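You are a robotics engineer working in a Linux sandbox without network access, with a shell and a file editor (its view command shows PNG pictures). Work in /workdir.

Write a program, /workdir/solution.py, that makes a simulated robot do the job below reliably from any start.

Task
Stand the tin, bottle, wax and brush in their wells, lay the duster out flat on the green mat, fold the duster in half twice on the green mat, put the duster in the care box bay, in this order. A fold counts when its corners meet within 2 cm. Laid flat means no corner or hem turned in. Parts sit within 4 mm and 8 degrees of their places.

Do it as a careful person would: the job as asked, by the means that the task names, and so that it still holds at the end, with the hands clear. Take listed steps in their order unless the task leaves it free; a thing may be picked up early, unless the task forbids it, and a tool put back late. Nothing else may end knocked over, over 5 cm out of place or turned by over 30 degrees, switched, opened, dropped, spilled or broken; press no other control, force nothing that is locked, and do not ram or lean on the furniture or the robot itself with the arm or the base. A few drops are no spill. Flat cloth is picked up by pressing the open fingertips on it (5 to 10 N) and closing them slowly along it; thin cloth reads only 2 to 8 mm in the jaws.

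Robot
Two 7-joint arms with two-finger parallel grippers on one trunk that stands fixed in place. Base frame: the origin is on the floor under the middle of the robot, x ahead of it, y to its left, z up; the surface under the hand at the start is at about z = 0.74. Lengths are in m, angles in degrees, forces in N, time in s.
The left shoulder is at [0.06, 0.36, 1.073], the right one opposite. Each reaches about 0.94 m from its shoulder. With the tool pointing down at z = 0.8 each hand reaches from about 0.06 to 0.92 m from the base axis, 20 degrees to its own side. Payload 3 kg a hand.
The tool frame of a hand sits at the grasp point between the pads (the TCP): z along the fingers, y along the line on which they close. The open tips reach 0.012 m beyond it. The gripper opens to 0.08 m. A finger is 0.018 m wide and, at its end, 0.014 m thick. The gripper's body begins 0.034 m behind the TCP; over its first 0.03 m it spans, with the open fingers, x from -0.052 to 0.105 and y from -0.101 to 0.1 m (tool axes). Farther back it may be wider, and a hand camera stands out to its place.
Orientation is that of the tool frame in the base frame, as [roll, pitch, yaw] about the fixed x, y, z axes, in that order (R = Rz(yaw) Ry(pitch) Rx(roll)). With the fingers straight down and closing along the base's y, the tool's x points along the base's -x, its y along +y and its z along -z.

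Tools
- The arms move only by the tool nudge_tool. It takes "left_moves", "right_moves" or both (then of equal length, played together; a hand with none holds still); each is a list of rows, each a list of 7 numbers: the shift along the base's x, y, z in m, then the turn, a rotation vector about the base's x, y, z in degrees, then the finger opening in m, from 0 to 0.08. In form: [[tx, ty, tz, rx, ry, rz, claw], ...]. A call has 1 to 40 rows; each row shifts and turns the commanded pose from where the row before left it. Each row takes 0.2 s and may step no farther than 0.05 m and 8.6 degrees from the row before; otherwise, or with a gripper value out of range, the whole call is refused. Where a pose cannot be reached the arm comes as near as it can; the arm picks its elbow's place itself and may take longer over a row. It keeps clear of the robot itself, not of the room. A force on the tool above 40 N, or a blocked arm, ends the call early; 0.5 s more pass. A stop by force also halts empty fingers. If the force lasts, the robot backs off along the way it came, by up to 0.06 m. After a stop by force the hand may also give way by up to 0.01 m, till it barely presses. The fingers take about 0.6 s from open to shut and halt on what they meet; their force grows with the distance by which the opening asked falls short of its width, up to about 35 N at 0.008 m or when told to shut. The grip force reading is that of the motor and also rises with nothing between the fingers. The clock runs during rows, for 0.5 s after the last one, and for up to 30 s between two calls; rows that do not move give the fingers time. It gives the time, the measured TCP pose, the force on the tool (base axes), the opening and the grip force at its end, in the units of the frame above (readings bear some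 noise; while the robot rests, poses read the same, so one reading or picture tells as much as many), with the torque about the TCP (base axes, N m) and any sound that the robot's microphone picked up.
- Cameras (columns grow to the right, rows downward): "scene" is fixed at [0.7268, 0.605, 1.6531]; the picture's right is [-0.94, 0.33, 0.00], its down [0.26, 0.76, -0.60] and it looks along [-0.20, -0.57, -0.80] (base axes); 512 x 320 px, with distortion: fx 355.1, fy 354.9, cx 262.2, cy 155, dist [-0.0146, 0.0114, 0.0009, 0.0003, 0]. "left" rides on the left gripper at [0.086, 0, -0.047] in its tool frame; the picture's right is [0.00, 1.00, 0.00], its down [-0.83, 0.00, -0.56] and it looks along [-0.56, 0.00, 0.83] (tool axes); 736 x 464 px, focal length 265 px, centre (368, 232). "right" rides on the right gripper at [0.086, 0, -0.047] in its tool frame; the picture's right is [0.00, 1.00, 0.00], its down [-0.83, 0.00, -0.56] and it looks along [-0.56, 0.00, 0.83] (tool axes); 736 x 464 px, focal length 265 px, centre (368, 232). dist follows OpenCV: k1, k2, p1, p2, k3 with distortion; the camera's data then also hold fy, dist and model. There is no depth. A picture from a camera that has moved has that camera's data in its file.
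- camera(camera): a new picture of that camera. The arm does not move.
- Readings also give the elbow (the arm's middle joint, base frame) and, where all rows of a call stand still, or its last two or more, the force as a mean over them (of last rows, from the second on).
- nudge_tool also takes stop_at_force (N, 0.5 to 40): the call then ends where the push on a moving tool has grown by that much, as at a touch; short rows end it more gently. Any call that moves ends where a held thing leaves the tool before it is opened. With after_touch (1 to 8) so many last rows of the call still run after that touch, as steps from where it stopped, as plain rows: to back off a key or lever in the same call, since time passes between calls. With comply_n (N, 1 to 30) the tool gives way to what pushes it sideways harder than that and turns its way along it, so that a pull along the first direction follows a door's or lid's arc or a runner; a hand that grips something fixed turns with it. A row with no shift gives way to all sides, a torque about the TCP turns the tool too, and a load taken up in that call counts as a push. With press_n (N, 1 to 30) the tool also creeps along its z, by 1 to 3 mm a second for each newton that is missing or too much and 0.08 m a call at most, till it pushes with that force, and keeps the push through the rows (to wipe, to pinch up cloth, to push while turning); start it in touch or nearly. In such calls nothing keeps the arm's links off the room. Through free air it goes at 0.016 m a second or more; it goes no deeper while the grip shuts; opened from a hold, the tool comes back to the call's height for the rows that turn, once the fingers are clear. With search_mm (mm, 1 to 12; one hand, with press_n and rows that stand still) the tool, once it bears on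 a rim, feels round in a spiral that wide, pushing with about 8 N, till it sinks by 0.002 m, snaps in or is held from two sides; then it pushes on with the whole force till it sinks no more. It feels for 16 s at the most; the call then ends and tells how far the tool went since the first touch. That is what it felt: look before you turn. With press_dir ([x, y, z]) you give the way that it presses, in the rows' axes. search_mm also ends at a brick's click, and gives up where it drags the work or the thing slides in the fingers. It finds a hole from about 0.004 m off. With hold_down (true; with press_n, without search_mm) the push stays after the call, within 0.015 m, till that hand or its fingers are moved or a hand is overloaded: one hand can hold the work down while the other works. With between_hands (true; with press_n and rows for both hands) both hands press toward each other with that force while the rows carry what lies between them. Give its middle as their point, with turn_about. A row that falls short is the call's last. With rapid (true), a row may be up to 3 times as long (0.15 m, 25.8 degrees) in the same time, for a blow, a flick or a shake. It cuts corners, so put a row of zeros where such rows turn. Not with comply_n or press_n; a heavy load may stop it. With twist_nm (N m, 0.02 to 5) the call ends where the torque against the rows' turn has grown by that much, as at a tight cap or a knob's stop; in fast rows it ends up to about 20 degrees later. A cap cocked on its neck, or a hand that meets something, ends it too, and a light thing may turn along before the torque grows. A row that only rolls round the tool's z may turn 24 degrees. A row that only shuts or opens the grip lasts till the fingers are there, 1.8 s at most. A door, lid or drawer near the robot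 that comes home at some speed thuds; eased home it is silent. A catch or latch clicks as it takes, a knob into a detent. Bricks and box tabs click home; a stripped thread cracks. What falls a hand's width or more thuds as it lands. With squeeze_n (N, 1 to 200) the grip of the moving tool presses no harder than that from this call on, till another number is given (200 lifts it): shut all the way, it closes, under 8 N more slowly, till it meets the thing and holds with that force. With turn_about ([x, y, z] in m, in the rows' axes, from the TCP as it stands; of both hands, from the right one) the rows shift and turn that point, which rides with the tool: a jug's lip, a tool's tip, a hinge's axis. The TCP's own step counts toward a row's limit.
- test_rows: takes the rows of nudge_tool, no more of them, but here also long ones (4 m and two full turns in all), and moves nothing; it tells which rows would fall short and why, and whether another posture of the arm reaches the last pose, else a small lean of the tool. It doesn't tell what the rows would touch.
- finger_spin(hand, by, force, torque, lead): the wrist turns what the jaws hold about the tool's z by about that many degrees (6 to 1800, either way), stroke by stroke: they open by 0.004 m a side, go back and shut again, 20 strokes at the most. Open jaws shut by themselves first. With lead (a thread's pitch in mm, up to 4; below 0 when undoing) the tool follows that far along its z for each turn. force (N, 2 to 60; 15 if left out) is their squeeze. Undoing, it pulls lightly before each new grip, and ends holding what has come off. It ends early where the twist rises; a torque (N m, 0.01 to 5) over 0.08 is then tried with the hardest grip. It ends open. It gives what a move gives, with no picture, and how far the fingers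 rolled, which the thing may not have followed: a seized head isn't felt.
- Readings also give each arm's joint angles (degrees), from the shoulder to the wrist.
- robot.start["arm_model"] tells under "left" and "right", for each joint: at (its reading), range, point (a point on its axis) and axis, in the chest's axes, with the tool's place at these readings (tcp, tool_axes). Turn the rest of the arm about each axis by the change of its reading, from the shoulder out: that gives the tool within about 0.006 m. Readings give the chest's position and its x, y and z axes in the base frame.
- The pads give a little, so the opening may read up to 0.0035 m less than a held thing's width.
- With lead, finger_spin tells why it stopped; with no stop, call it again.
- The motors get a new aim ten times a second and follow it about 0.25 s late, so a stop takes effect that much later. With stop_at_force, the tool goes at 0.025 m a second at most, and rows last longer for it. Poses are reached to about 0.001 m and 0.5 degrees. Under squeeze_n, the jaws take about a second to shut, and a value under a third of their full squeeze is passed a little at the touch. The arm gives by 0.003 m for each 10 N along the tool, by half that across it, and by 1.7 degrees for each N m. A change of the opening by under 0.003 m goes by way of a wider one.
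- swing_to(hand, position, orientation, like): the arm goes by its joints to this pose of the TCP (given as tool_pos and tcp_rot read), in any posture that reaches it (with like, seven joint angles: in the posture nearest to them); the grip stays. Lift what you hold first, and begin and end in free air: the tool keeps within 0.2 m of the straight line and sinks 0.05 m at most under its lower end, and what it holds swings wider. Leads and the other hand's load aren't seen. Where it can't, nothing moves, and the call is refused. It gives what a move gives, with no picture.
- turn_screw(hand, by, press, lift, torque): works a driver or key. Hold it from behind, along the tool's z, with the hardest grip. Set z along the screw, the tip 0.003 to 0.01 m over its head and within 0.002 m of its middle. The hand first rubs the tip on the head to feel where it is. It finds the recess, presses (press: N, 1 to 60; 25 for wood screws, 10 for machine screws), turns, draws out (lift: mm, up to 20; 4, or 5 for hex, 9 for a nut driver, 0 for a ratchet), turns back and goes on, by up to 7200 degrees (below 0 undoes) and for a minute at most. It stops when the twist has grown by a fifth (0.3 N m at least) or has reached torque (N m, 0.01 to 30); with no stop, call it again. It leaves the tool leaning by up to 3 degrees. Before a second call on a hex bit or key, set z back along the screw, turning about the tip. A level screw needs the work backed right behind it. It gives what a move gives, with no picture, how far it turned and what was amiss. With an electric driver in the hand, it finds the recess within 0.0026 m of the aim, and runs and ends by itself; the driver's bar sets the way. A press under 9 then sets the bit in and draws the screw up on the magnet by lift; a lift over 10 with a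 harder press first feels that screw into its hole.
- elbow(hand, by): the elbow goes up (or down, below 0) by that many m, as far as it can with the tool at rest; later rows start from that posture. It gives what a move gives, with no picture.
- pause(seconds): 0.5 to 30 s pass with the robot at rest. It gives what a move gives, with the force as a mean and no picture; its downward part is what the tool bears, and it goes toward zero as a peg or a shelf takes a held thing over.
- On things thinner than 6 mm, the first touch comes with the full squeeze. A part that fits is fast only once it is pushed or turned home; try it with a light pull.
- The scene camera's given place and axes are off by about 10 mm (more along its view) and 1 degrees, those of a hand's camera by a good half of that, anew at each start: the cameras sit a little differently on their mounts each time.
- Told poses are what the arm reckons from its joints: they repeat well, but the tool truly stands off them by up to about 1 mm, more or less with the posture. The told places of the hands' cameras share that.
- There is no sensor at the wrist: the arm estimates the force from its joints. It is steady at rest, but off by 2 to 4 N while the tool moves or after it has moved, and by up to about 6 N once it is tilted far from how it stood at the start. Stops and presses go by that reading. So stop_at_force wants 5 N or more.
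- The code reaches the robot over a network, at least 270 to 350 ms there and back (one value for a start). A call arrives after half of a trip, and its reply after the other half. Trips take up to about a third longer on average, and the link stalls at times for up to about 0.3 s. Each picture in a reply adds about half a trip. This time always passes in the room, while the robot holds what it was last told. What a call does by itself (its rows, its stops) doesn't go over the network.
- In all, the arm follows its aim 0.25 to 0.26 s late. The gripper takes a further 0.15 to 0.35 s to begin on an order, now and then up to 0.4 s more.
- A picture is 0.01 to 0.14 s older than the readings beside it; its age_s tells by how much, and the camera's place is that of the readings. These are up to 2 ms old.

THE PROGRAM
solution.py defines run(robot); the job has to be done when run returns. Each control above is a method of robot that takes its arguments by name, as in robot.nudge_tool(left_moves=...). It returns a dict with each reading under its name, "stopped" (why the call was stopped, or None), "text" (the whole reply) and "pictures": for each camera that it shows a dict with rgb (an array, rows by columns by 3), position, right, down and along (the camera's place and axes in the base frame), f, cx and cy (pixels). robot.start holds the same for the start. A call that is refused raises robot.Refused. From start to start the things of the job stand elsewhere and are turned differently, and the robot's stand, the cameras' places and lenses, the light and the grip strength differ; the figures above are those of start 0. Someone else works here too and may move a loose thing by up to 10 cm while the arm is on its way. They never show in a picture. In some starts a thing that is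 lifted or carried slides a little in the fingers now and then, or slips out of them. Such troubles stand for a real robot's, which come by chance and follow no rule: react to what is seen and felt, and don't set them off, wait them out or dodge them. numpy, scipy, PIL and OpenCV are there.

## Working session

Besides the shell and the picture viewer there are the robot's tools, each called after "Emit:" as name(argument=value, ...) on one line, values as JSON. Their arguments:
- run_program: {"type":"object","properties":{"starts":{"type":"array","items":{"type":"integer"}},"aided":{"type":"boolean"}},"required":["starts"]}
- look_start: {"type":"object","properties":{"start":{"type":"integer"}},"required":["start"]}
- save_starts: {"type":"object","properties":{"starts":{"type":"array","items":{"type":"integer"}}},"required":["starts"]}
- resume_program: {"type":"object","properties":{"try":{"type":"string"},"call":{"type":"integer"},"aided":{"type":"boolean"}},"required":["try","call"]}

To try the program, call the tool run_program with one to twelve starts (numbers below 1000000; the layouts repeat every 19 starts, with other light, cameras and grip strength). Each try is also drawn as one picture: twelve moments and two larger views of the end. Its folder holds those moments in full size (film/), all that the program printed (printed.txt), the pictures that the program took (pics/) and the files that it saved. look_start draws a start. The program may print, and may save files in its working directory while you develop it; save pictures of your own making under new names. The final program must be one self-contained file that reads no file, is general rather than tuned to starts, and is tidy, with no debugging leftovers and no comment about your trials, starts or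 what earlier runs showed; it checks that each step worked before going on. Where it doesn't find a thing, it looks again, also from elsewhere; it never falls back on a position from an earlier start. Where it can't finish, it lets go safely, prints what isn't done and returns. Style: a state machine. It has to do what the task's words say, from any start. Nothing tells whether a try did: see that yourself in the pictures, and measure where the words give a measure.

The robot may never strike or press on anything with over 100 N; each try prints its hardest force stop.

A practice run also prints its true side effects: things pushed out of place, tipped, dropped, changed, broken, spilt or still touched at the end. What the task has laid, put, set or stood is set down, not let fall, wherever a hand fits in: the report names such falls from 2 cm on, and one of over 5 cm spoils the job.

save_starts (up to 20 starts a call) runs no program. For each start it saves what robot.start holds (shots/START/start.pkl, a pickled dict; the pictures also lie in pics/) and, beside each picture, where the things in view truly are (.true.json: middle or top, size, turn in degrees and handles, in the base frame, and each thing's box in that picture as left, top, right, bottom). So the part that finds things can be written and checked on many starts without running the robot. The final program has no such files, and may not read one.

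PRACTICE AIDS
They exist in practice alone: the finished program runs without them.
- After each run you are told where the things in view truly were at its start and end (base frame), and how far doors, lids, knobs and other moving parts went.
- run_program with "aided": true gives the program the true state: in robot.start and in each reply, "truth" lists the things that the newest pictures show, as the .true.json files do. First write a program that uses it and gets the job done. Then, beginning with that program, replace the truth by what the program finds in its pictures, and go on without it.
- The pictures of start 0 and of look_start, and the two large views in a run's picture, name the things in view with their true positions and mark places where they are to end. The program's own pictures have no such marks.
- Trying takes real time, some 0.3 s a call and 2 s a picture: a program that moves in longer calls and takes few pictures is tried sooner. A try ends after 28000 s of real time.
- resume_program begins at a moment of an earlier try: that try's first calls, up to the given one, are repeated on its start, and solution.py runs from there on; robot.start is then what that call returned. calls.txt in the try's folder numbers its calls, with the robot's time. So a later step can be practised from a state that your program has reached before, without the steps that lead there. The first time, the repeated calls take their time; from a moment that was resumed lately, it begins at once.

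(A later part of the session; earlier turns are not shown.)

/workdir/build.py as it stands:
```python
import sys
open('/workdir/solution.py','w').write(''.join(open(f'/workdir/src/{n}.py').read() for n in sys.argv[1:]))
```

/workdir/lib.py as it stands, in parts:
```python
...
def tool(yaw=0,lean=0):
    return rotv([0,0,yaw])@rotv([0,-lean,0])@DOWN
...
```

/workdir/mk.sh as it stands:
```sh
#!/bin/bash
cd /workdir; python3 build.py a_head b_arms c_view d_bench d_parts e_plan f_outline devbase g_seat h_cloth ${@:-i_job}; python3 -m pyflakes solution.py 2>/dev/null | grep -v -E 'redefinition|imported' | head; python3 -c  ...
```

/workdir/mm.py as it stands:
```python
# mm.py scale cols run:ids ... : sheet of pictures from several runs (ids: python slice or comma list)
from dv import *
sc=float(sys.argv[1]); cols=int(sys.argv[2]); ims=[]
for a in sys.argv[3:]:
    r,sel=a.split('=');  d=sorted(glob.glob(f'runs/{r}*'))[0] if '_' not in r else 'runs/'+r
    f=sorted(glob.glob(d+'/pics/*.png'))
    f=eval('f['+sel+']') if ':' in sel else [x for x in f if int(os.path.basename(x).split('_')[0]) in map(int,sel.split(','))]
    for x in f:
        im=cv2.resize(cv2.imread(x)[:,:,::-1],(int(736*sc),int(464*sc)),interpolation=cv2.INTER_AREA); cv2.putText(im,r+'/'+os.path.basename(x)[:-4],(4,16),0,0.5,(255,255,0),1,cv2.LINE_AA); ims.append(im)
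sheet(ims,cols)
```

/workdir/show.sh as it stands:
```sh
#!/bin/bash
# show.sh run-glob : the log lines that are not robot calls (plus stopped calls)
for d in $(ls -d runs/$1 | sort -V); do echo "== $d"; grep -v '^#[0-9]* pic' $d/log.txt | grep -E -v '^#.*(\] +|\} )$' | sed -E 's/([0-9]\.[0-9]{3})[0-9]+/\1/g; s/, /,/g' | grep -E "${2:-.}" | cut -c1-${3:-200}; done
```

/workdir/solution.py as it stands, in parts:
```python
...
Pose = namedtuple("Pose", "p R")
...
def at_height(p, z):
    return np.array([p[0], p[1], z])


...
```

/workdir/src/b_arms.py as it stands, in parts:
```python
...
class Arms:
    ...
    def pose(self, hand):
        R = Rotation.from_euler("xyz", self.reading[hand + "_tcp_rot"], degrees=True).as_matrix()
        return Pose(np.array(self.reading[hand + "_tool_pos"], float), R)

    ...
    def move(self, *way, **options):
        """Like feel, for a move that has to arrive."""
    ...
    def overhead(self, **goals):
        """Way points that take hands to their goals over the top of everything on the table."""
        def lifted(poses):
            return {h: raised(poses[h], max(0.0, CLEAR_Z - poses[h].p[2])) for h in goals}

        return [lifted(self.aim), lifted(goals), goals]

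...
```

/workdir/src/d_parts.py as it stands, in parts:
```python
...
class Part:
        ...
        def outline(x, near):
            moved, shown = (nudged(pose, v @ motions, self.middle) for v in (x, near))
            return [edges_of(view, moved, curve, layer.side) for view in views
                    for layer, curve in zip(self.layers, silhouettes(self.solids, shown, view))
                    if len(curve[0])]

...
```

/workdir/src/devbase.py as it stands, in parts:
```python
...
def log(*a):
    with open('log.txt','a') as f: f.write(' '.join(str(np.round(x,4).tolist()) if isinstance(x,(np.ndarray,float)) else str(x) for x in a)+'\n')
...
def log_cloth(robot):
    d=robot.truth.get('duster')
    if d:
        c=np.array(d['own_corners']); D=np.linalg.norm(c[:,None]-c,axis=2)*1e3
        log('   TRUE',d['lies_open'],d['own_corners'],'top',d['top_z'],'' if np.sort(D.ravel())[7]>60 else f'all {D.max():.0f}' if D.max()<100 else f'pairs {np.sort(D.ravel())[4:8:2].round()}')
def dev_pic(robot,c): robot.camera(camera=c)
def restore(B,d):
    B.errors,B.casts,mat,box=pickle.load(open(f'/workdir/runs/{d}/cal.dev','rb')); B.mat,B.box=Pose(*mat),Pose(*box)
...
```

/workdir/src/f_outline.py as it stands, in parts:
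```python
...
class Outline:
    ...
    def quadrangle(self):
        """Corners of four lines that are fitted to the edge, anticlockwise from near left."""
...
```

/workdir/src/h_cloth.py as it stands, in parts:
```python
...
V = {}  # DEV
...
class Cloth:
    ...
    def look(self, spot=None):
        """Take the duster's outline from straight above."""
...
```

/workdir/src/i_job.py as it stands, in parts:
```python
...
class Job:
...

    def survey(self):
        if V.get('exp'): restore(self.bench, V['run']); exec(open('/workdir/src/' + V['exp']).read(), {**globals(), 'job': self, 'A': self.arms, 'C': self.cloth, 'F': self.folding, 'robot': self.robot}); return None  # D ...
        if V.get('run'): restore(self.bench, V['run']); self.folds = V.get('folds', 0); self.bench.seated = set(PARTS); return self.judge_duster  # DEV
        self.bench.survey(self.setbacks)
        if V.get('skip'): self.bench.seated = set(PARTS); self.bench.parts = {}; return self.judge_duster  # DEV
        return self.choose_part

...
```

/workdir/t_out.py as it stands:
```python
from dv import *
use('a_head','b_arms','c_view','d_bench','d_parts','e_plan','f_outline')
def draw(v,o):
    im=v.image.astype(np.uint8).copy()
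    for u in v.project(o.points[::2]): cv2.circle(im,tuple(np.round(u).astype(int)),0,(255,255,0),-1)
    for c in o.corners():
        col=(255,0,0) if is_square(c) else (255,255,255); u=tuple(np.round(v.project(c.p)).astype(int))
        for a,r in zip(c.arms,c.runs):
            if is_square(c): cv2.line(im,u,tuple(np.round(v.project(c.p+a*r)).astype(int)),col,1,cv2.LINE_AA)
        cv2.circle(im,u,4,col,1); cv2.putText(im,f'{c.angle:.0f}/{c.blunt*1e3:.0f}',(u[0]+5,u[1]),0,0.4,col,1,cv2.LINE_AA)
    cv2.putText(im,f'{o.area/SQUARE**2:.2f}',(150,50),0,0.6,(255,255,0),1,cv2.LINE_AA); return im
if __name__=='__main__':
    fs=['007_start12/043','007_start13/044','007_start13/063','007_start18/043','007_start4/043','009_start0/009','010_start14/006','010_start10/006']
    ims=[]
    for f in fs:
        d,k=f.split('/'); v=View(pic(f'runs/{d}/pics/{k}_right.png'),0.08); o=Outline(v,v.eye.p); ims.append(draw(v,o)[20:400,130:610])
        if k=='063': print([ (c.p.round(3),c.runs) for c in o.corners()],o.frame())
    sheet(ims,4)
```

Emit:
resume_program(try="020_start17", call=100, aided=true)

```text
start 17: the program ran to its end; ended at 360 s after 30 calls; force stops 0; side effects: none; picture: runs/021_start17/film.png
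truly, at the start (base frame, m): dubbin tin middle [0.528, 0.32, 0.754], turned 103.0 degrees; oil bottle middle [0.617, 0.354, 0.779], turned 83.0 degrees; wax block middle [0.529, 0.245, 0.757], turned 122.0 degrees; horsehair brush middle [0.485, 0.165, 0.757], turned -151.0 degrees; duster middle [0.687, -0.172, 0.762], its own corners [[0.655, -0.062, 0.746], [0.669, -0.184, 0.741], [0.786, -0.202, 0.747], [0.617, -0.143, 0.741]], 19% lying open; green mat top [0.678, -0.13, 0.74], turned -90.0 degrees; care box bay top [0.691, 0.195, 0.746], turned -90.0 degrees; wooden care box middle [0.728, 0.195, 0.753], turned -90.0 degrees; order box lid flap middle [0.698, 0.537, 0.741], turned to 0.0 degrees (shut 90.0, open 0.0); order box right lid wing middle [0.589, 0.638, 0.741], turned to 0.0 degrees (shut 90.0, open 0.0)
truly, at the end (base frame, m): dubbin tin middle [0.528, 0.32, 0.754], turned 103.0 degrees; oil bottle middle [0.617, 0.354, 0.779], turned 83.0 degrees; wax block middle [0.529, 0.245, 0.757], turned 122.0 degrees; horsehair brush middle [0.485, 0.165, 0.757], turned -151.0 degrees; duster middle [0.69, 0.178, 0.755], its own corners [[0.759, 0.232, 0.768], [0.747, 0.239, 0.764], [0.776, 0.24, 0.747], [0.748, 0.216, 0.747]], 25% lying open; green mat top [0.678, -0.13, 0.74], turned -90.0 degrees; care box bay top [0.691, 0.195, 0.746], turned -90.0 degrees; order box right lid wing middle [0.589, 0.638, 0.741], turned to 0.0 degrees (shut 90.0, open 0.0); order box right back ear middle [0.58, 0.75, 0.741], turned to 0.0 degrees (shut 90.0, open 0.0); order box lid flap middle [0.698, 0.537, 0.741], turned to 0.0 degrees (shut 90.0, open 0.0); order box lid middle [0.698, 0.641, 0.741], turned to 0.0 degrees (shut 90.0, open 0.0); order box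 right side middle [0.58, 0.861, 0.741], turned to 0.0 degrees (shut 90.0, open 0.0); order box back wall middle [0.698, 0.749, 0.741], turned to -0.0 degrees (shut 90.0, open 0.0)
truly, parts that move: order box lid flap turns from 90 (shut) to 0 (open) degrees: 0 at the start, 0 to 0 on the way, 0 at the end; order box right lid wing turns from 90 (shut) to 0 (open) degrees: 0 at the start, 0 to 0 on the way, 0 at the end; order box right back ear turns from 90 (shut) to 0 (open) degrees: 0 at the start, 0 to 0 on the way, 0 at the end; order box lid turns from 90 (shut) to 0 (open) degrees: 0 at the start, 0 to 0 on the way, 0 at the end; order box right side turns from 90 (shut) to 0 (open) degrees: 0 at the start, 0 to 0 on the way, 0 at the end; order box back wall turns from 90 (shut) to 0 (open) degrees: -0 at the start, -0 to -0 on the way, -0 at the end
run='020_start17',folds=1,skip=1,layings=0,setbacks=1
The job is done.
```

```bash
cd /workdir; ./show.sh '021_*' 'ACT|SETB|TRUE|sides|press|pinched|hang|laid|Error' 170; python3 mm.py 0.5 4 021=0:
```

```text
== runs/021_start17
   TRUE 0.5 [[0.788,0.03,0.756],[0.791,0.028,0.754],[0.803,-0.258,0.746],[0.794,-0.254,0.747]] top 0.757 pairs [ 4. 10.]
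sides 1 [7.054,-0.419,-5.974,-2.682] 0.991
ACT fold2
pressed [np.float64(0.754)] []
pinched [0.005]
   TRUE 0.41 [[0.789,0.001,0.755],[0.79,0.0,0.753],[0.802,-0.236,0.746],[0.792,-0.224,0.747]] top 0.776 pairs [ 2. 16.]
hanging 3.1
   TRUE 0.09 [[0.767,-0.083,0.758],[0.758,-0.099,0.753],[0.793,-0.111,0.742],[0.786,-0.132,0.76]] top 0.904 all 53
laid
   TRUE 0.22 [[0.777,-0.029,0.768],[0.763,-0.035,0.75],[0.793,-0.018,0.742],[0.785,-0.031,0.741]] top 0.783 all 35
   TRUE 0.24 [[0.779,-0.027,0.768],[0.764,-0.034,0.751],[0.792,-0.018,0.741],[0.785,-0.031,0.741]] top 0.779 all 34
   TRUE 0.24 [[0.779,-0.027,0.768],[0.764,-0.034,0.751],[0.792,-0.018,0.741],[0.785,-0.031,0.741]] top 0.779 all 34
sides 2 [-2.669,-8.696,2.949,-0.551] 0.966
ACT stow
pressed [np.float64(0.753)] []
pinched [0.006]
   TRUE 0.21 [[0.787,-0.056,0.765],[0.768,-0.046,0.758],[0.795,-0.034,0.741],[0.788,-0.047,0.741]] top 0.779 all 34
hanging 3.3
   TRUE 0.08 [[0.784,-0.109,0.818],[0.77,-0.121,0.808],[0.809,-0.128,0.797],[0.796,-0.14,0.791]] top 0.939 all 43
laid
   TRUE 0.22 [[0.76,0.235,0.769],[0.748,0.242,0.764],[0.777,0.243,0.747],[0.749,0.219,0.747]] top 0.796 all 37
   TRUE 0.25 [[0.759,0.232,0.768],[0.747,0.239,0.764],[0.776,0.24,0.747],[0.748,0.216,0.747]] top 0.781 all 37
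   TRUE 0.25 [[0.759,0.232,0.768],[0.747,0.239,0.764],[0.776,0.24,0.747],[0.748,0.216,0.747]] top 0.781 all 37
sides 2 [6.137,-7.041,-4.217,8.258] 0.995
```

View /workdir/v/m.png

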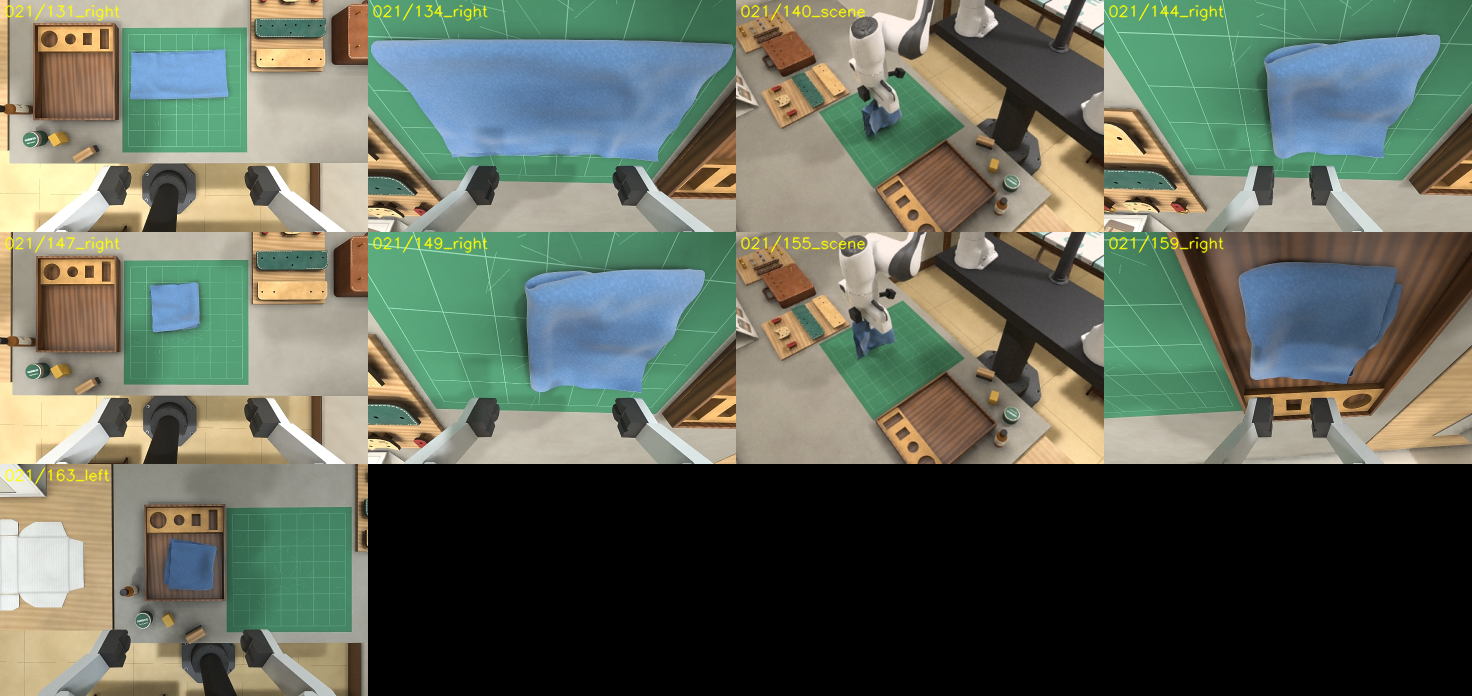

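```bash
cd /workdir; python3 - <<'E'
p='src/i_job.py'; s=open(p).read()
s=s.replace('''    def survey(self):
''','''    def survey(self):
        if V.get('exp'): restore(self.bench, V['run']); exec(open('/workdir/src/' + V['exp']).read(), {**globals(), 'job': self, 'A': self.arms, 'C': self.cloth, 'F': self.folding, 'robot': self.robot}); return None  # DEV
''')
open(p,'w').write(s)
E
cat > src/x1.py <<'E'
def T(msg):
    dev_pic(robot,'right'); log('STEP',msg); log_cloth(robot)
C.look(); log(robot.truth['duster'])
robot.pause(seconds=30); T('30 s')
q=C.outline.quadrangle(); fl=q[3]
p=at_height(fl+[-0.012,-0.016,0],0.83)
R=tool(0)
A.move(*A.overhead(right=Pose(p,R)),{'right_jaw':0.0}); T('above')
A.move({'right':at_height(p,0.758)},step=0.02)
A.move({'right':None,'rows':15},press_n=8); log('z',A.pose('right').p[2]); T('pressed')
A.move({'right':at_height(p,0.83)},step=0.02); T('after 8N 3s')
p=at_height(fl+[-0.03,-0.02,0],0.83)
A.move({'right':p},{'right':at_height(p,0.758)},step=0.02)
A.move({'right':None,'rows':30},press_n=20); log('z',A.pose('right').p[2]); T('pressed')
A.move({'right':at_height(p,0.83)},step=0.02); T('after 20N 6s')
A.move({'right':Pose(at_height(fl+[-0.12,-0.03,0],0.80),tool(0,35))},{'right':None,'right_jaw':0.08,'rows':4}); T('side')
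E
./mk.sh; cp queue.txt queue.bak; (echo "run='020_start17',exp='x1.py'"; cat queue.bak) > queue.txt
```

```text
(no output)
```

Emit:
resume_program(try="020_start17", call=100, aided=true)

```text
start 17: the program ran to its end; ended at 1903 s after 629 calls; force stops 6, the hardest at 40 N; side effects: none; picture: runs/022_start17/film.png
truly, at the start (base frame, m): dubbin tin middle [0.528, 0.32, 0.754], turned 103.0 degrees; oil bottle middle [0.617, 0.354, 0.779], turned 83.0 degrees; wax block middle [0.529, 0.245, 0.757], turned 122.0 degrees; horsehair brush middle [0.485, 0.165, 0.757], turned -151.0 degrees; duster middle [0.687, -0.172, 0.762], its own corners [[0.655, -0.062, 0.746], [0.669, -0.184, 0.741], [0.786, -0.202, 0.747], [0.617, -0.143, 0.741]], 19% lying open; green mat top [0.678, -0.13, 0.74], turned -90.0 degrees; care box bay top [0.691, 0.195, 0.746], turned -90.0 degrees; wooden care box middle [0.728, 0.195, 0.753], turned -90.0 degrees; order box lid flap middle [0.698, 0.537, 0.741], turned to 0.0 degrees (shut 90.0, open 0.0); order box right lid wing middle [0.589, 0.638, 0.741], turned to 0.0 degrees (shut 90.0, open 0.0)
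truly, at the end (base frame, m): dubbin tin middle [0.829, 0.274, 0.76], turned 90.0 degrees; oil bottle middle [0.827, 0.213, 0.785], turned 87.0 degrees; wax block middle [0.828, 0.161, 0.763], turned 91.0 degrees; horsehair brush middle [0.83, 0.11, 0.763], turned -90.0 degrees; duster middle [0.581, -0.218, 0.75], its own corners [[0.6, -0.158, 0.742], [0.585, -0.063, 0.745], [0.538, -0.123, 0.75], [0.564, -0.358, 0.778]], 37% lying open; green mat top [0.678, -0.13, 0.74], turned -90.0 degrees; care box bay top [0.691, 0.194, 0.746], turned -90.0 degrees; order box right lid wing middle [0.589, 0.638, 0.741], turned to 0.0 degrees (shut 90.0, open 0.0); order box right back ear middle [0.58, 0.75, 0.741], turned to 0.0 degrees (shut 90.0, open 0.0); order box lid flap middle [0.698, 0.537, 0.741], turned to 0.0 degrees (shut 90.0, open 0.0); order box lid middle [0.698, 0.641, 0.741], turned to 0.0 degrees (shut 90.0, open 0.0); order box right side middle [0.58, 0.861, 0.741], turned to 0.0 degrees (shut 90.0, open 0.0); order box back wall middle [0.698, 0.749, 0.741], turned to -0.0 degrees (shut 90.0, open 0.0)
truly, parts that move: order box lid flap turns from 90 (shut) to 0 (open) degrees: 0 at the start, 0 to 0 on the way, 0 at the end; order box right lid wing turns from 90 (shut) to 0 (open) degrees: 0 at the start, 0 to 0 on the way, 0 at the end; order box right back ear turns from 90 (shut) to 0 (open) degrees: 0 at the start, 0 to 0 on the way, 0 at the end; order box lid turns from 90 (shut) to 0 (open) degrees: 0 at the start, 0 to 0 on the way, 0 at the end; order box right side turns from 90 (shut) to 0 (open) degrees: 0 at the start, 0 to 0 on the way, 0 at the end; order box back wall turns from 90 (shut) to 0 (open) degrees: -0 at the start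, -0 to -0 on the way, -0 at the end; order box left lid wing turns from 90 (shut) to 0 (open) degrees: 0 at the start, 0 to 0 on the way, 0 at the end; order box left back ear turns from 90 (shut) to 0 (open) degrees: 0 at the start, 0 to 0 on the way, 0 at the end
run='020_start17',exp='x1.py'
Setback: the right arm fell short
Setback: stopped in row 5 (right hand): the held thing left the tool; the commanded pose is now the measured one
Setback: stopped in row 7 (left hand): the held thing left the tool; the commanded pose is now the measured one
Setback: stopped in row 3 (right hand): the force on the tool passed its limit at 40 N (the readings are from after the stop); the commanded pose is now the measured one
Setback: stopped in row 2 (right hand): the force on the tool passed its limit at 40 N (the readings are from after the stop); the commanded pose is now the measured one
Setback: stopped in row 6 (right hand): the force on the tool passed its limit at 40 N (the readings are from after the stop); the commanded pose is now the measured one
Setback: stopped in row 4 (right hand): the held thing left the tool; the commanded pose is now the measured one
Setback: the fingers took up no cloth
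Setback: stopped in row 2 (left hand): the force on the tool passed its limit at 40 N (the readings are from after the stop); the commanded pose is now the measured one
Setback: stopped in row 5 (right hand): the force on the tool passed its limit at 40 N (the readings are from after the stop); the commanded pose is now the measured one
Setback: stopped in row 7 (left hand): the held thing left the tool; the commanded pose is now the measured one
Setback: stopped in row 8 (left hand): the held thing left the tool; the commanded pose is now the measured one
Setback: stopped in row 3 (right hand): the force on the tool passed its limit at 40 N (the readings are from after the stop); the commanded pose is now the measured one
Not done: the duster has 0 of its 2 folds and is not stowed in the bay
```

```bash
cd /workdir; ./show.sh '022_*' 'STEP|SETB|TRUE|^z|name' 600; python3 mm.py 0.7 2 022=-4:
```

```text
== runs/022_start17
   TRUE 0.5 [[0.788,0.03,0.756],[0.791,0.028,0.754],[0.803,-0.258,0.746],[0.794,-0.254,0.747]] top 0.757 pairs [ 4. 10.]
{'name': 'duster','centre': [0.724,-0.112,0.743],'corners': [[0.803,-0.258,0.746],[0.791,0.028,0.754],[0.649,0.037,0.741],[0.656,-0.262,0.741]],'top_z': 0.757,'own_corners': [[0.788,0.03,0.756],[0.791,0.028,0.754],[0.803,-0.258,0.746],[0.794,-0.254,0.747]],'lies_open': 0.5}
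STEP 30 s
   TRUE 0.5 [[0.788,0.03,0.756],[0.791,0.028,0.754],[0.803,-0.258,0.746],[0.794,-0.254,0.747]] top 0.757 pairs [ 4. 10.]
SETBACK the right arm fell short
   TRUE 0.5 [[0.788,0.03,0.756],[0.791,0.028,0.754],[0.803,-0.258,0.746],[0.794,-0.254,0.747]] top 0.757 pairs [ 4. 10.]
SETBACK stopped in row 5 (right hand): the held thing left the tool; the commanded pose is now the measured one
   TRUE 0.49 [[0.781,0.036,0.755],[0.787,0.029,0.755],[0.798,-0.258,0.746],[0.787,-0.256,0.747]] top 0.755 pairs [ 9. 11.]
   TRUE 0.49 [[0.781,0.036,0.755],[0.787,0.029,0.755],[0.798,-0.258,0.746],[0.787,-0.256,0.747]] top 0.755 pairs [ 9. 11.]
SETBACK stopped in row 7 (left hand): the held thing left the tool; the commanded pose is now the measured one
   TRUE 0.49 [[0.786,0.031,0.754],[0.801,0.019,0.756],[0.793,-0.262,0.746],[0.78,-0.259,0.747]] top 0.756 pairs [13. 19.]
   TRUE 0.49 [[0.786,0.031,0.754],[0.801,0.019,0.756],[0.793,-0.262,0.746],[0.78,-0.259,0.747]] top 0.756 pairs [13. 19.]
   TRUE 0.47 [[0.786,0.031,0.754],[0.801,0.019,0.756],[0.786,-0.257,0.753],[0.78,-0.25,0.755]] top 0.758 pairs [ 9. 19.]
   TRUE 0.37 [[0.634,-0.102,0.749],[0.601,-0.12,0.756],[0.569,-0.38,0.751],[0.577,-0.359,0.751]] top 0.77 pairs [22. 38.]
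   TRUE 0.37 [[0.634,-0.102,0.749],[0.601,-0.12,0.756],[0.569,-0.38,0.751],[0.577,-0.359,0.751]] top 0.77 pairs [22. 38.]
   TRUE 0.35 [[0.625,-0.083,0.75],[0.599,-0.115,0.754],[0.565,-0.376,0.752],[0.573,-0.356,0.751]] top 0.773 pairs [22. 41.]
   TRUE 0.32 [[0.636,-0.326,0.759],[0.583,-0.256,0.762],[0.524,-0.09,0.741],[0.524,-0.153,0.741]] top 0.783 
   TRUE 0.32 [[0.636,-0.326,0.759],[0.583,-0.256,0.762],[0.524,-0.09,0.741],[0.524,-0.153,0.741]] top 0.783 
   TRUE 0.32 [[0.639,-0.332,0.757],[0.577,-0.247,0.761],[0.528,-0.094,0.742],[0.511,-0.152,0.741]] top 0.788 
   TRUE 0.38 [[0.558,-0.057,0.741],[0.49,-0.173,0.741],[0.542,-0.34,0.766],[0.594,-0.222,0.743]] top 0.787 
   TRUE 0.38 [[0.558,-0.057,0.741],[0.49,-0.173,0.741],[0.543,-0.34,0.766],[0.594,-0.222,0.743]] top 0.786 
   TRUE 0.36 [[0.562,-0.054,0.747],[0.49,-0.173,0.741],[0.542,-0.339,0.766],[0.594,-0.222,0.743]] top 0.786 
   TRUE 0.32 [[0.516,-0.393,0.758],[0.551,-0.167,0.76],[0.544,-0.103,0.741],[0.57,-0.205,0.773]] top 0.773 
   TRUE 0.32 [[0.516,-0.393,0.758],[0.551,-0.167,0.76],[0.544,-0.103,0.741],[0.57,-0.205,0.773]] top 0.773 
SETBACK stopped in row 3 (right hand): the force on the tool passed its limit at 40 N (the readings are from after the stop); the commanded pose is now the measured one
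   TRUE 0.32 [[0.516,-0.393,0.758],[0.551,-0.167,0.761],[0.544,-0.103,0.741],[0.57,-0.205,0.773]] top 0.773 
   TRUE 0.32 [[0.516,-0.393,0.758],[0.551,-0.167,0.761],[0.544,-0.103,0.741],[0.57,-0.205,0.773]] top 0.773 
   TRUE 0.29 [[0.537,-0.397,0.757],[0.559,-0.158,0.761],[0.576,-0.088,0.741],[0.578,-0.203,0.775]] top 0.775 
   TRUE 0.26 [[0.653,-0.139,0.741],[0.516,-0.311,0.741],[0.475,-0.25,0.741],[0.583,-0.341,0.741]] top 0.783 
   TRUE 0.26 [[0.653,-0.139,0.741],[0.516,-0.311,0.741],[0.475,-0.25,0.741],[0.583,-0.341,0.741]] top 0.783 
   TRUE 0.24 [[0.658,-0.139,0.75],[0.516,-0.311,0.741],[0.475,-0.25,0.741],[0.583,-0.341,0.741]] top 0.782 
   TRUE 0.28 [[0.524,-0.371,0.747],[0.552,-0.161,0.773],[0.613,-0.144,0.741],[0.581,-0.201,0.774]] top 0.774 
   TRUE 0.28 [[0.524,-0.371,0.747],[0.552,-0.161,0.773],[0.613,-0.144,0.741],[0.581,-0.201,0.774]] top 0.774 
   TRUE 0.27 [[0.525,-0.373,0.746],[0.554,-0.157,0.781],[0.592,-0.141,0.741],[0.583,-0.201,0.774]] top 0.781 pairs [53. 57.]
   TRUE 0.34 [[0.557,-0.095,0.753],[0.503,-0.268,0.741],[0.566,-0.363,0.749],[0.611,-0.241,0.771]] top 0.776 
   TRUE 0.34 [[0.557,-0.095,0.753],[0.503,-0.268,0.741],[0.566,-0.363,0.749],[0.611,-0.241,0.771]] top 0.776 
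   TRUE 0.31 [[0.554,-0.094,0.751],[0.502,-0.268,0.741],[0.567,-0.361,0.749],[0.61,-0.239,0.771]] top 0.777 
   TRUE 0.44 [[0.576,-0.324,0.757],[0.631,-0.174,0.741],[0.504,-0.067,0.764],[0.615,-0.209,0.741]] top 0.769 
   TRUE 0.44 [[0.576,-0.324,0.757],[0.631,-0.174,0.741],[0.504,-0.067,0.764],[0.615,-0.209,0.741]] top 0.769 
   TRUE 0.4 [[0.574,-0.313,0.751],[0.631,-0.174,0.741],[0.496,-0.083,0.75],[0.615,-0.208,0.741]] top 0.77 
   TRUE 0.43 [[0.52,-0.079,0.75],[0.622,-0.302,0.744],[0.595,-0.356,0.759],[0.634,-0.188,0.762]] top 0.782 
   TRUE 0.43 [[0.52,-0.079,0.75],[0.622,-0.302,0.744],[0.595,-0.356,0.759],[0.634,-0.188,0.762]] top 0.782 
   TRUE 0.43 [[0.521,-0.077,0.75],[0.62,-0.295,0.748],[0.593,-0.346,0.758],[0.636,-0.185,0.762]] top 0.781 
   TRUE 0.31 [[0.522,-0.408,0.745],[0.568,-0.164,0.779],[0.606,-0.087,0.741],[0.547,-0.211,0.772]] top 0.779 
   TRUE 0.31 [[0.522,-0.408,0.745],[0.568,-0.164,0.779],[0.606,-0.087,0.741],[0.547,-0.211,0.772]] top 0.779 
SETBACK stopped in row 2 (right hand): the force on the tool passed its limit at 40 N (the readings are from after the stop); the commanded pose is now the measured one
   TRUE 0.31 [[0.523,-0.408,0.744],[0.568,-0.164,0.779],[0.603,-0.085,0.744],[0.547,-0.211,0.772]] top 0.779 
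   TRUE 0.31 [[0.523,-0.408,0.744],[0.568,-0.164,0.779],[0.603,-0.085,0.744],[0.547,-0.211,0.772]] top 0.779 
   TRUE 0.3 [[0.525,-0.409,0.744],[0.567,-0.161,0.778],[0.596,-0.088,0.744],[0.545,-0.208,0.771]] top 0.778 
   TRUE 0.37 [[0.581,-0.072,0.75],[0.542,-0.269,0.746],[0.552,-0.325,0.774],[0.586,-0.279,0.756]] top 0.795 pairs [46. 60.]
   TRUE 0.37 [[0.581,-0.072,0.75],[0.542,-0.269,0.746],[0.552,-0.325,0.774],[0.586,-0.279,0.756]] top 0.795 pairs [46. 60.]
   TRUE 0.34 [[0.583,-0.071,0.751],[0.542,-0.269,0.746],[0.555,-0.32,0.772],[0.586,-0.279,0.757]] top 0.792 pairs [46. 54.]
   TRUE 0.36 [[0.531,-0.402,0.785],[0.624,-0.166,0.754],[0.563,-0.089,0.755],[0.625,-0.192,0.754]] top 0.786 
   TRUE 0.36 [[0.531,-0.401,0.785],[0.624,-0.166,0.754],[0.563,-0.089,0.755],[0.625,-0.192,0.754]] top 0.786 
   TRUE 0.34 [[0.53,-0.402,0.784],[0.625,-0.164,0.757],[0.571,-0.104,0.751],[0.627,-0.19,0.757]] top 0.785 
   TRUE 0.35 [[0.545,-0.093,0.747],[0.52,-0.208,0.743],[0.568,-0.359,0.775],[0.667,-0.247,0.766]] top 0.795 
   TRUE 0.35 [[0.545,-0.093,0.747],[0.52,-0.208,0.743],[0.568,-0.359,0.775],[0.667,-0.247,0.766]] top 0.795 
SETBACK stopped in row 6 (right hand): the force on the tool passed its limit at 40 N (the readings are from after the stop); the commanded pose is now the measured one
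   TRUE 0.34 [[0.544,-0.093,0.742],[0.52,-0.208,0.743],[0.568,-0.359,0.775],[0.667,-0.247,0.766]] top 0.795 
   TRUE 0.34 [[0.544,-0.093,0.742],[0.52,-0.208,0.743],[0.568,-0.359,0.775],[0.667,-0.247,0.766]] top 0.795 
   TRUE 0.33 [[0.575,-0.091,0.746],[0.519,-0.204,0.744],[0.573,-0.357,0.775],[0.665,-0.242,0.765]] top 0.793 
   TRUE 0.3 [[0.553,-0.263,0.77],[0.52,-0.335,0.751],[0.641,-0.161,0.754],[0.582,-0.126,0.763]] top 0.861 
   TRUE 0.33 [[0.537,-0.26,0.749],[0.528,-0.334,0.747],[0.641,-0.161,0.753],[0.582,-0.126,0.762]] top 0.78 
SETBACK stopped in row 4 (right hand): the held thing left the tool; the commanded pose is now the measured one
   TRUE 0.32 [[0.541,-0.251,0.749],[0.535,-0.326,0.748],[0.64,-0.159,0.759],[0.584,-0.12,0.763]] top 0.778 
   TRUE 0.32 [[0.541,-0.251,0.749],[0.535,-0.326,0.748],[0.64,-0.159,0.759],[0.584,-0.12,0.763]] top 0.778 
   TRUE 0.28 [[0.546,-0.235,0.752],[0.54,-0.317,0.753],[0.636,-0.176,0.745],[0.583,-0.119,0.763]] top 0.776 
   TRUE 0.29 [[0.542,-0.123,0.767],[0.629,-0.174,0.76],[0.567,-0.365,0.746],[0.599,-0.294,0.776]] top 0.794 
   TRUE 0.29 [[0.542,-0.123,0.767],[0.629,-0.174,0.76],[0.567,-0.365,0.746],[0.599,-0.294,0.776]] top 0.794 
   TRUE 0.28 [[0.506,-0.126,0.766],[0.626,-0.172,0.758],[0.567,-0.365,0.746],[0.598,-0.294,0.776]] top 0.792 
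SETBACK the fingers took up no cloth
   TRUE 0.3 [[0.528,-0.12,0.763],[0.628,-0.175,0.759],[0.567,-0.365,0.746],[0.598,-0.294,0.776]] top 0.792 
   TRUE 0.3 [[0.528,-0.12,0.763],[0.628,-0.175,0.759],[0.567,-0.365,0.746],[0.598,-0.294,0.776]] top 0.792 
   TRUE 0.27 [[0.529,-0.122,0.778],[0.614,-0.168,0.76],[0.567,-0.365,0.746],[0.599,-0.295,0.776]] top 0.792 
   TRUE 0.47 [[0.607,-0.449,0.747],[0.503,-0.316,0.746],[0.587,-0.107,0.756],[0.681,-0.198,0.741]] top 0.783 
   TRUE 0.47 [[0.607,-0.449,0.747],[0.503,-0.316,0.746],[0.587,-0.107,0.756],[0.681,-0.198,0.741]] top 0.783 
   TRUE 0.46 [[0.612,-0.442,0.747],[0.503,-0.317,0.749],[0.609,-0.106,0.746],[0.68,-0.188,0.741]] top 0.785 
   TRUE 0.34 [[0.583,-0.087,0.749],[0.612,-0.23,0.741],[0.53,-0.382,0.747],[0.531,-0.269,0.771]] top 0.779 
   TRUE 0.34 [[0.583,-0.087,0.749],[0.612,-0.23,0.741],[0.53,-0.382,0.747],[0.531,-0.269,0.771]] top 0.779 
   TRUE 0.32 [[0.589,-0.085,0.755],[0.611,-0.23,0.741],[0.53,-0.382,0.747],[0.532,-0.269,0.771]] top 0.777 
   TRUE 0.41 [[0.564,-0.43,0.765],[0.524,-0.189,0.741],[0.657,-0.05,0.741],[0.544,-0.231,0.741]] top 0.769 
   TRUE 0.41 [[0.564,-0.43,0.765],[0.524,-0.189,0.741],[0.657,-0.05,0.741],[0.544,-0.231,0.741]] top 0.769 
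SETBACK stopped in row 2 (left hand): the force on the tool passed its limit at 40 N (the readings are from after the stop); the commanded pose is now the measured one
   TRUE 0.41 [[0.562,-0.429,0.765],[0.524,-0.189,0.741],[0.649,-0.056,0.741],[0.544,-0.231,0.741]] top 0.769 
   TRUE 0.41 [[0.562,-0.429,0.765],[0.524,-0.189,0.741],[0.649,-0.056,0.741],[0.544,-0.231,0.741]] top 0.769 
SETBACK stopped in row 5 (right hand): the force on the tool passed its limit at 40 N (the readings are from after the stop); the commanded pose is now the measured one
   TRUE 0.41 [[0.561,-0.429,0.765],[0.524,-0.189,0.741],[0.642,-0.056,0.741],[0.544,-0.231,0.741]] top 0.769 
   TRUE 0.41 [[0.561,-0.429,0.765],[0.524,-0.189,0.741],[0.642,-0.056,0.741],[0.544,-0.231,0.741]] top 0.769 
   TRUE 0.38 [[0.536,-0.42,0.754],[0.531,-0.183,0.74],[0.642,-0.056,0.741],[0.547,-0.238,0.742]] top 0.771 
   TRUE 0.41 [[0.585,-0.153,0.745],[0.573,-0.356,0.742],[0.576,-0.192,0.762],[0.591,-0.087,0.763]] top 0.78 
   TRUE 0.41 [[0.585,-0.153,0.745],[0.573,-0.356,0.742],[0.576,-0.192,0.762],[0.591,-0.087,0.763]] top 0.78 
   TRUE 0.37 [[0.581,-0.147,0.748],[0.563,-0.349,0.743],[0.578,-0.188,0.765],[0.581,-0.095,0.763]] top 0.78 pairs [44. 54.]
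   TRUE 0.46 [[0.638,-0.371,0.747],[0.526,-0.163,0.741],[0.651,-0.131,0.759],[0.543,-0.281,0.765]] top 0.774 
   TRUE 0.46 [[0.638,-0.371,0.747],[0.526,-0.163,0.741],[0.651,-0.131,0.759],[0.543,-0.281,0.765]] top 0.774 
   TRUE 0.43 [[0.635,-0.373,0.747],[0.522,-0.168,0.741],[0.651,-0.13,0.759],[0.544,-0.279,0.768]] top 0.774 
   TRUE 0.44 [[0.575,-0.154,0.745],[0.57,-0.356,0.749],[0.592,-0.194,0.756],[0.602,-0.109,0.763]] top 0.79 pairs [45. 55.]
   TRUE 0.44 [[0.575,-0.154,0.745],[0.57,-0.356,0.749],[0.592,-0.194,0.756],[0.602,-0.109,0.763]] top 0.79 pairs [45. 55.]
   TRUE 0.4 [[0.554,-0.147,0.743],[0.557,-0.343,0.75],[0.596,-0.192,0.761],[0.594,-0.113,0.763]] top 0.791 
   TRUE 0.4 [[0.634,-0.381,0.752],[0.513,-0.141,0.741],[0.639,-0.224,0.741],[0.569,-0.283,0.765]] top 0.779 
   TRUE 0.4 [[0.634,-0.381,0.752],[0.513,-0.141,0.741],[0.639,-0.224,0.741],[0.569,-0.283,0.765]] top 0.779 
SETBACK stopped in row 7 (left hand): the held thing left the tool; the commanded pose is now the measured one
   TRUE 0.41 [[0.632,-0.379,0.749],[0.51,-0.14,0.742],[0.636,-0.227,0.741],[0.562,-0.282,0.765]] top 0.775 
   TRUE 0.41 [[0.632,-0.379,0.749],[0.51,-0.14,0.742],[0.636,-0.227,0.741],[0.562,-0.282,0.765]] top 0.775 
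   TRUE 0.38 [[0.631,-0.373,0.749],[0.516,-0.14,0.741],[0.626,-0.219,0.741],[0.557,-0.277,0.765]] top 0.773 
   TRUE 0.34 [[0.609,-0.148,0.756],[0.519,-0.365,0.741],[0.536,-0.218,0.749],[0.68,-0.134,0.765]] top 0.788 
   TRUE 0.34 [[0.609,-0.148,0.756],[0.519,-0.365,0.741],[0.536,-0.218,0.749],[0.68,-0.134,0.765]] top 0.788 
   TRUE 0.32 [[0.609,-0.146,0.756],[0.519,-0.365,0.741],[0.536,-0.218,0.75],[0.685,-0.146,0.754]] top 0.786 
   TRUE 0.51 [[0.557,-0.123,0.742],[0.667,-0.085,0.743],[0.468,-0.226,0.741],[0.552,-0.377,0.744]] top 0.774 
   TRUE 0.51 [[0.557,-0.123,0.742],[0.667,-0.085,0.743],[0.468,-0.226,0.741],[0.552,-0.377,0.744]] top 0.774 
   TRUE 0.49 [[0.558,-0.123,0.741],[0.676,-0.083,0.753],[0.468,-0.226,0.741],[0.552,-0.377,0.744]] top 0.774 
   TRUE 0.53 [[0.56,-0.129,0.746],[0.534,-0.37,0.755],[0.561,-0.214,0.742],[0.659,-0.05,0.764]] top 0.772 
   TRUE 0.53 [[0.56,-0.129,0.746],[0.534,-0.37,0.755],[0.561,-0.214,0.742],[0.659,-0.05,0.764]] top 0.772 
   TRUE 0.5 [[0.565,-0.128,0.746],[0.534,-0.368,0.754],[0.562,-0.213,0.742],[0.666,-0.055,0.752]] top 0.773 
   TRUE 0.48 [[0.595,-0.12,0.744],[0.584,-0.012,0.745],[0.574,-0.137,0.743],[0.565,-0.356,0.773]] top 0.777 
   TRUE 0.48 [[0.595,-0.12,0.744],[0.584,-0.012,0.745],[0.574,-0.137,0.743],[0.565,-0.357,0.773]] top 0.777 
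SETBACK stopped in row 8 (left hand): the held thing left the tool; the commanded pose is now the measured one
   TRUE 0.49 [[0.596,-0.121,0.746],[0.583,-0.013,0.75],[0.577,-0.138,0.745],[0.563,-0.375,0.76]] top 0.772 
   TRUE 0.49 [[0.596,-0.121,0.746],[0.583,-0.013,0.75],[0.577,-0.138,0.745],[0.563,-0.375,0.76]] top 0.772 
SETBACK stopped in row 3 (right hand): the force on the tool passed its limit at 40 N (the readings are from after the stop); the commanded pose is now the measured one
   TRUE 0.49 [[0.597,-0.118,0.745],[0.583,-0.012,0.749],[0.58,-0.135,0.745],[0.563,-0.374,0.762]] top 0.772 
   TRUE 0.49 [[0.597,-0.118,0.745],[0.583,-0.012,0.749],[0.58,-0.135,0.745],[0.563,-0.374,0.762]] top 0.772 
   TRUE 0.45 [[0.6,-0.117,0.747],[0.58,-0.025,0.765],[0.583,-0.133,0.745],[0.562,-0.371,0.761]] top 0.772 
   TRUE 0.48 [[0.469,-0.174,0.751],[0.58,-0.321,0.777],[0.568,-0.133,0.764],[0.647,-0.083,0.761]] top 0.777 
   TRUE 0.48 [[0.469,-0.174,0.751],[0.58,-0.321,0.777],[0.568,-0.133,0.764],[0.647,-0.083,0.761]] top 0.777 
   TRUE 0.46 [[0.469,-0.173,0.75],[0.578,-0.317,0.777],[0.572,-0.134,0.775],[0.657,-0.095,0.756]] top 0.777 
   TRUE 0.37 [[0.6,-0.158,0.742],[0.585,-0.063,0.745],[0.538,-0.123,0.75],[0.564,-0.358,0.778]] top 0.784 
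   TRUE 0.37 [[0.6,-0.158,0.742],[0.585,-0.063,0.745],[0.538,-0.123,0.75],[0.564,-0.358,0.778]] top 0.784 
```

View /workdir/v/m.png

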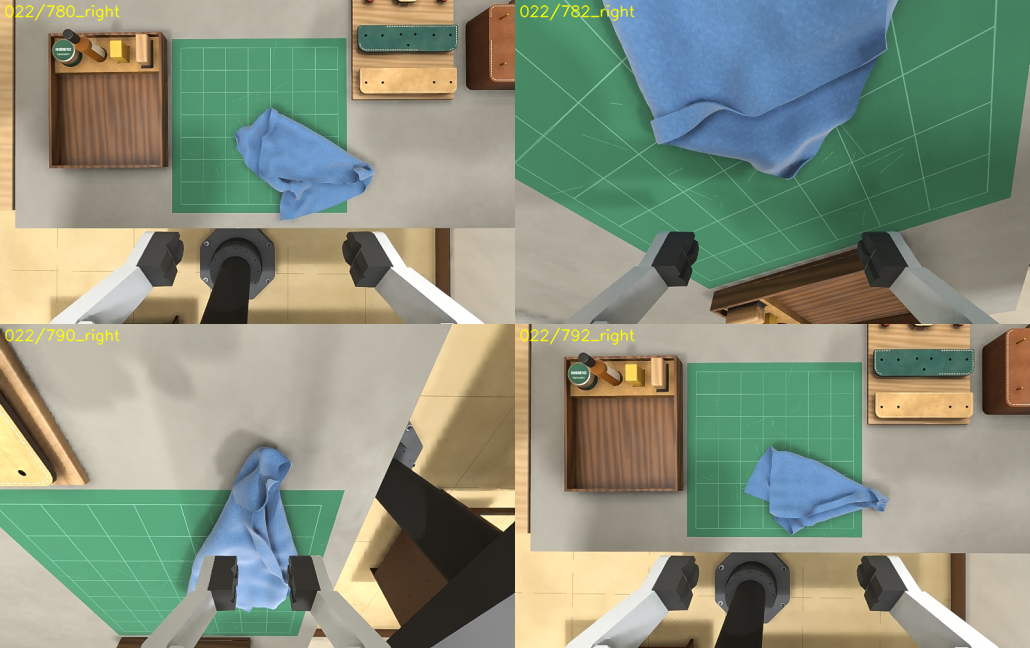

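```bash
cd /workdir
python3 tops.py '022_*' 8 0.5 ; grep -E 'ACT|SETB' runs/022_start17/log.txt | cut -c1-60 | sed 's/ACT //; s/SETBACK.*force.*/FORCE/; s/SETBACK.*held.*/SLIP/' | tr '\n' ' '; grep -B2 'SETBACK.*force' runs/022_start17/log.txt | sed -E 's/q \[[^]]*\]//' | grep -v SETB | cut -c1-170
```

```text
42
SETBACK the right arm fell short hem SLIP hem SLIP corner corner corner corner corner FORCE corner corner corner corner corner corner corner FORCE corner corner corner corner FORCE corner corner SLIP corner corner SETBACK the fingers took up no cloth corner corner corner diagonal FORCE diagonal FORCE corner corner corner corner hem SLIP corner corner corner corner diagonal SLIP kite FORCE corner corner #173 t=718.4 r=851 right [0.5699, -0.1147, 0.7563] rot [-179.9, 0.0, -19.5] F [0.7, 0.9, -0.8] w 0.045   
#174 t=719.7 r=852 right [0.5696, -0.1149, 0.7522] rot [-179.9, 0.0, -19.5] F [1.6, 1.0, -0.2] w 0.0451  {'press_n': 8} stopped in row 3 (right hand): the force on the to
--
pressed [np.float64(0.753)] []
#261 t=961.9 r=1602 right [0.6069, -0.0986, 0.753] rot [-180.0, 0.0, -92.9] F [1.2, 1.2, -0.5] w 0.0392  {'press_n': 8} stopped in row 2 (right hand): the force on the to
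--
pressed [np.float64(0.7522)] ['right']
#313 t=1095.1 r=1952 right [0.5474, -0.1161, 0.7522] rot [-180.0, 0.0, -70.0] F [0.6, -1.6, 1.6] w 0.0153   stopped in row 6 (right hand): the force on the tool passed it
--
#421 t=1370.8 r=2631 left [0.6527, -0.0723, 0.7519] rot [-179.9, 0.0, 68.6] F [2.2, -4.0, -0.6] w 0.0389   stopped in row 2 (left hand): the force on the tool passed its 
#421 t=1370.8 r=2631 right [0.5631, -0.4189, 0.752] rot [180.0, 0.0, -99.6] F [2.9, 0.3, -0.5] w 0.0395   stopped in row 2 (left hand): the force on the tool passed its l
--
#440 t=1411.1 r=2692 left [0.6501, -0.0697, 0.752] rot [-179.9, 0.0, 69.4] F [2.5, -2.4, 1.0] w 0.02   stopped in row 5 (right hand): the force on the tool passed its lim
#440 t=1411.1 r=2692 right [0.5625, -0.4188, 0.7521] rot [-180.0, 0.0, -100.7] F [0.1, 1.6, 0.3] w 0.0224   stopped in row 5 (right hand): the force on the tool passed it
--
#592 t=1797.3 r=3673 left [0.6579, -0.1141, 0.7538] rot [-179.4, 0.6, 133.6] F [1.4, -1.3, 1.6] w 0.0298   stopped in row 3 (right hand): the force on the tool passed its
#592 t=1797.3 r=3673 right [0.5729, -0.3715, 0.7522] rot [-180.0, 0.0, -80.3] F [0.4, 0.5, -0.6] w 0.0337   stopped in row 3 (right hand): the force on the tool passed it
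```

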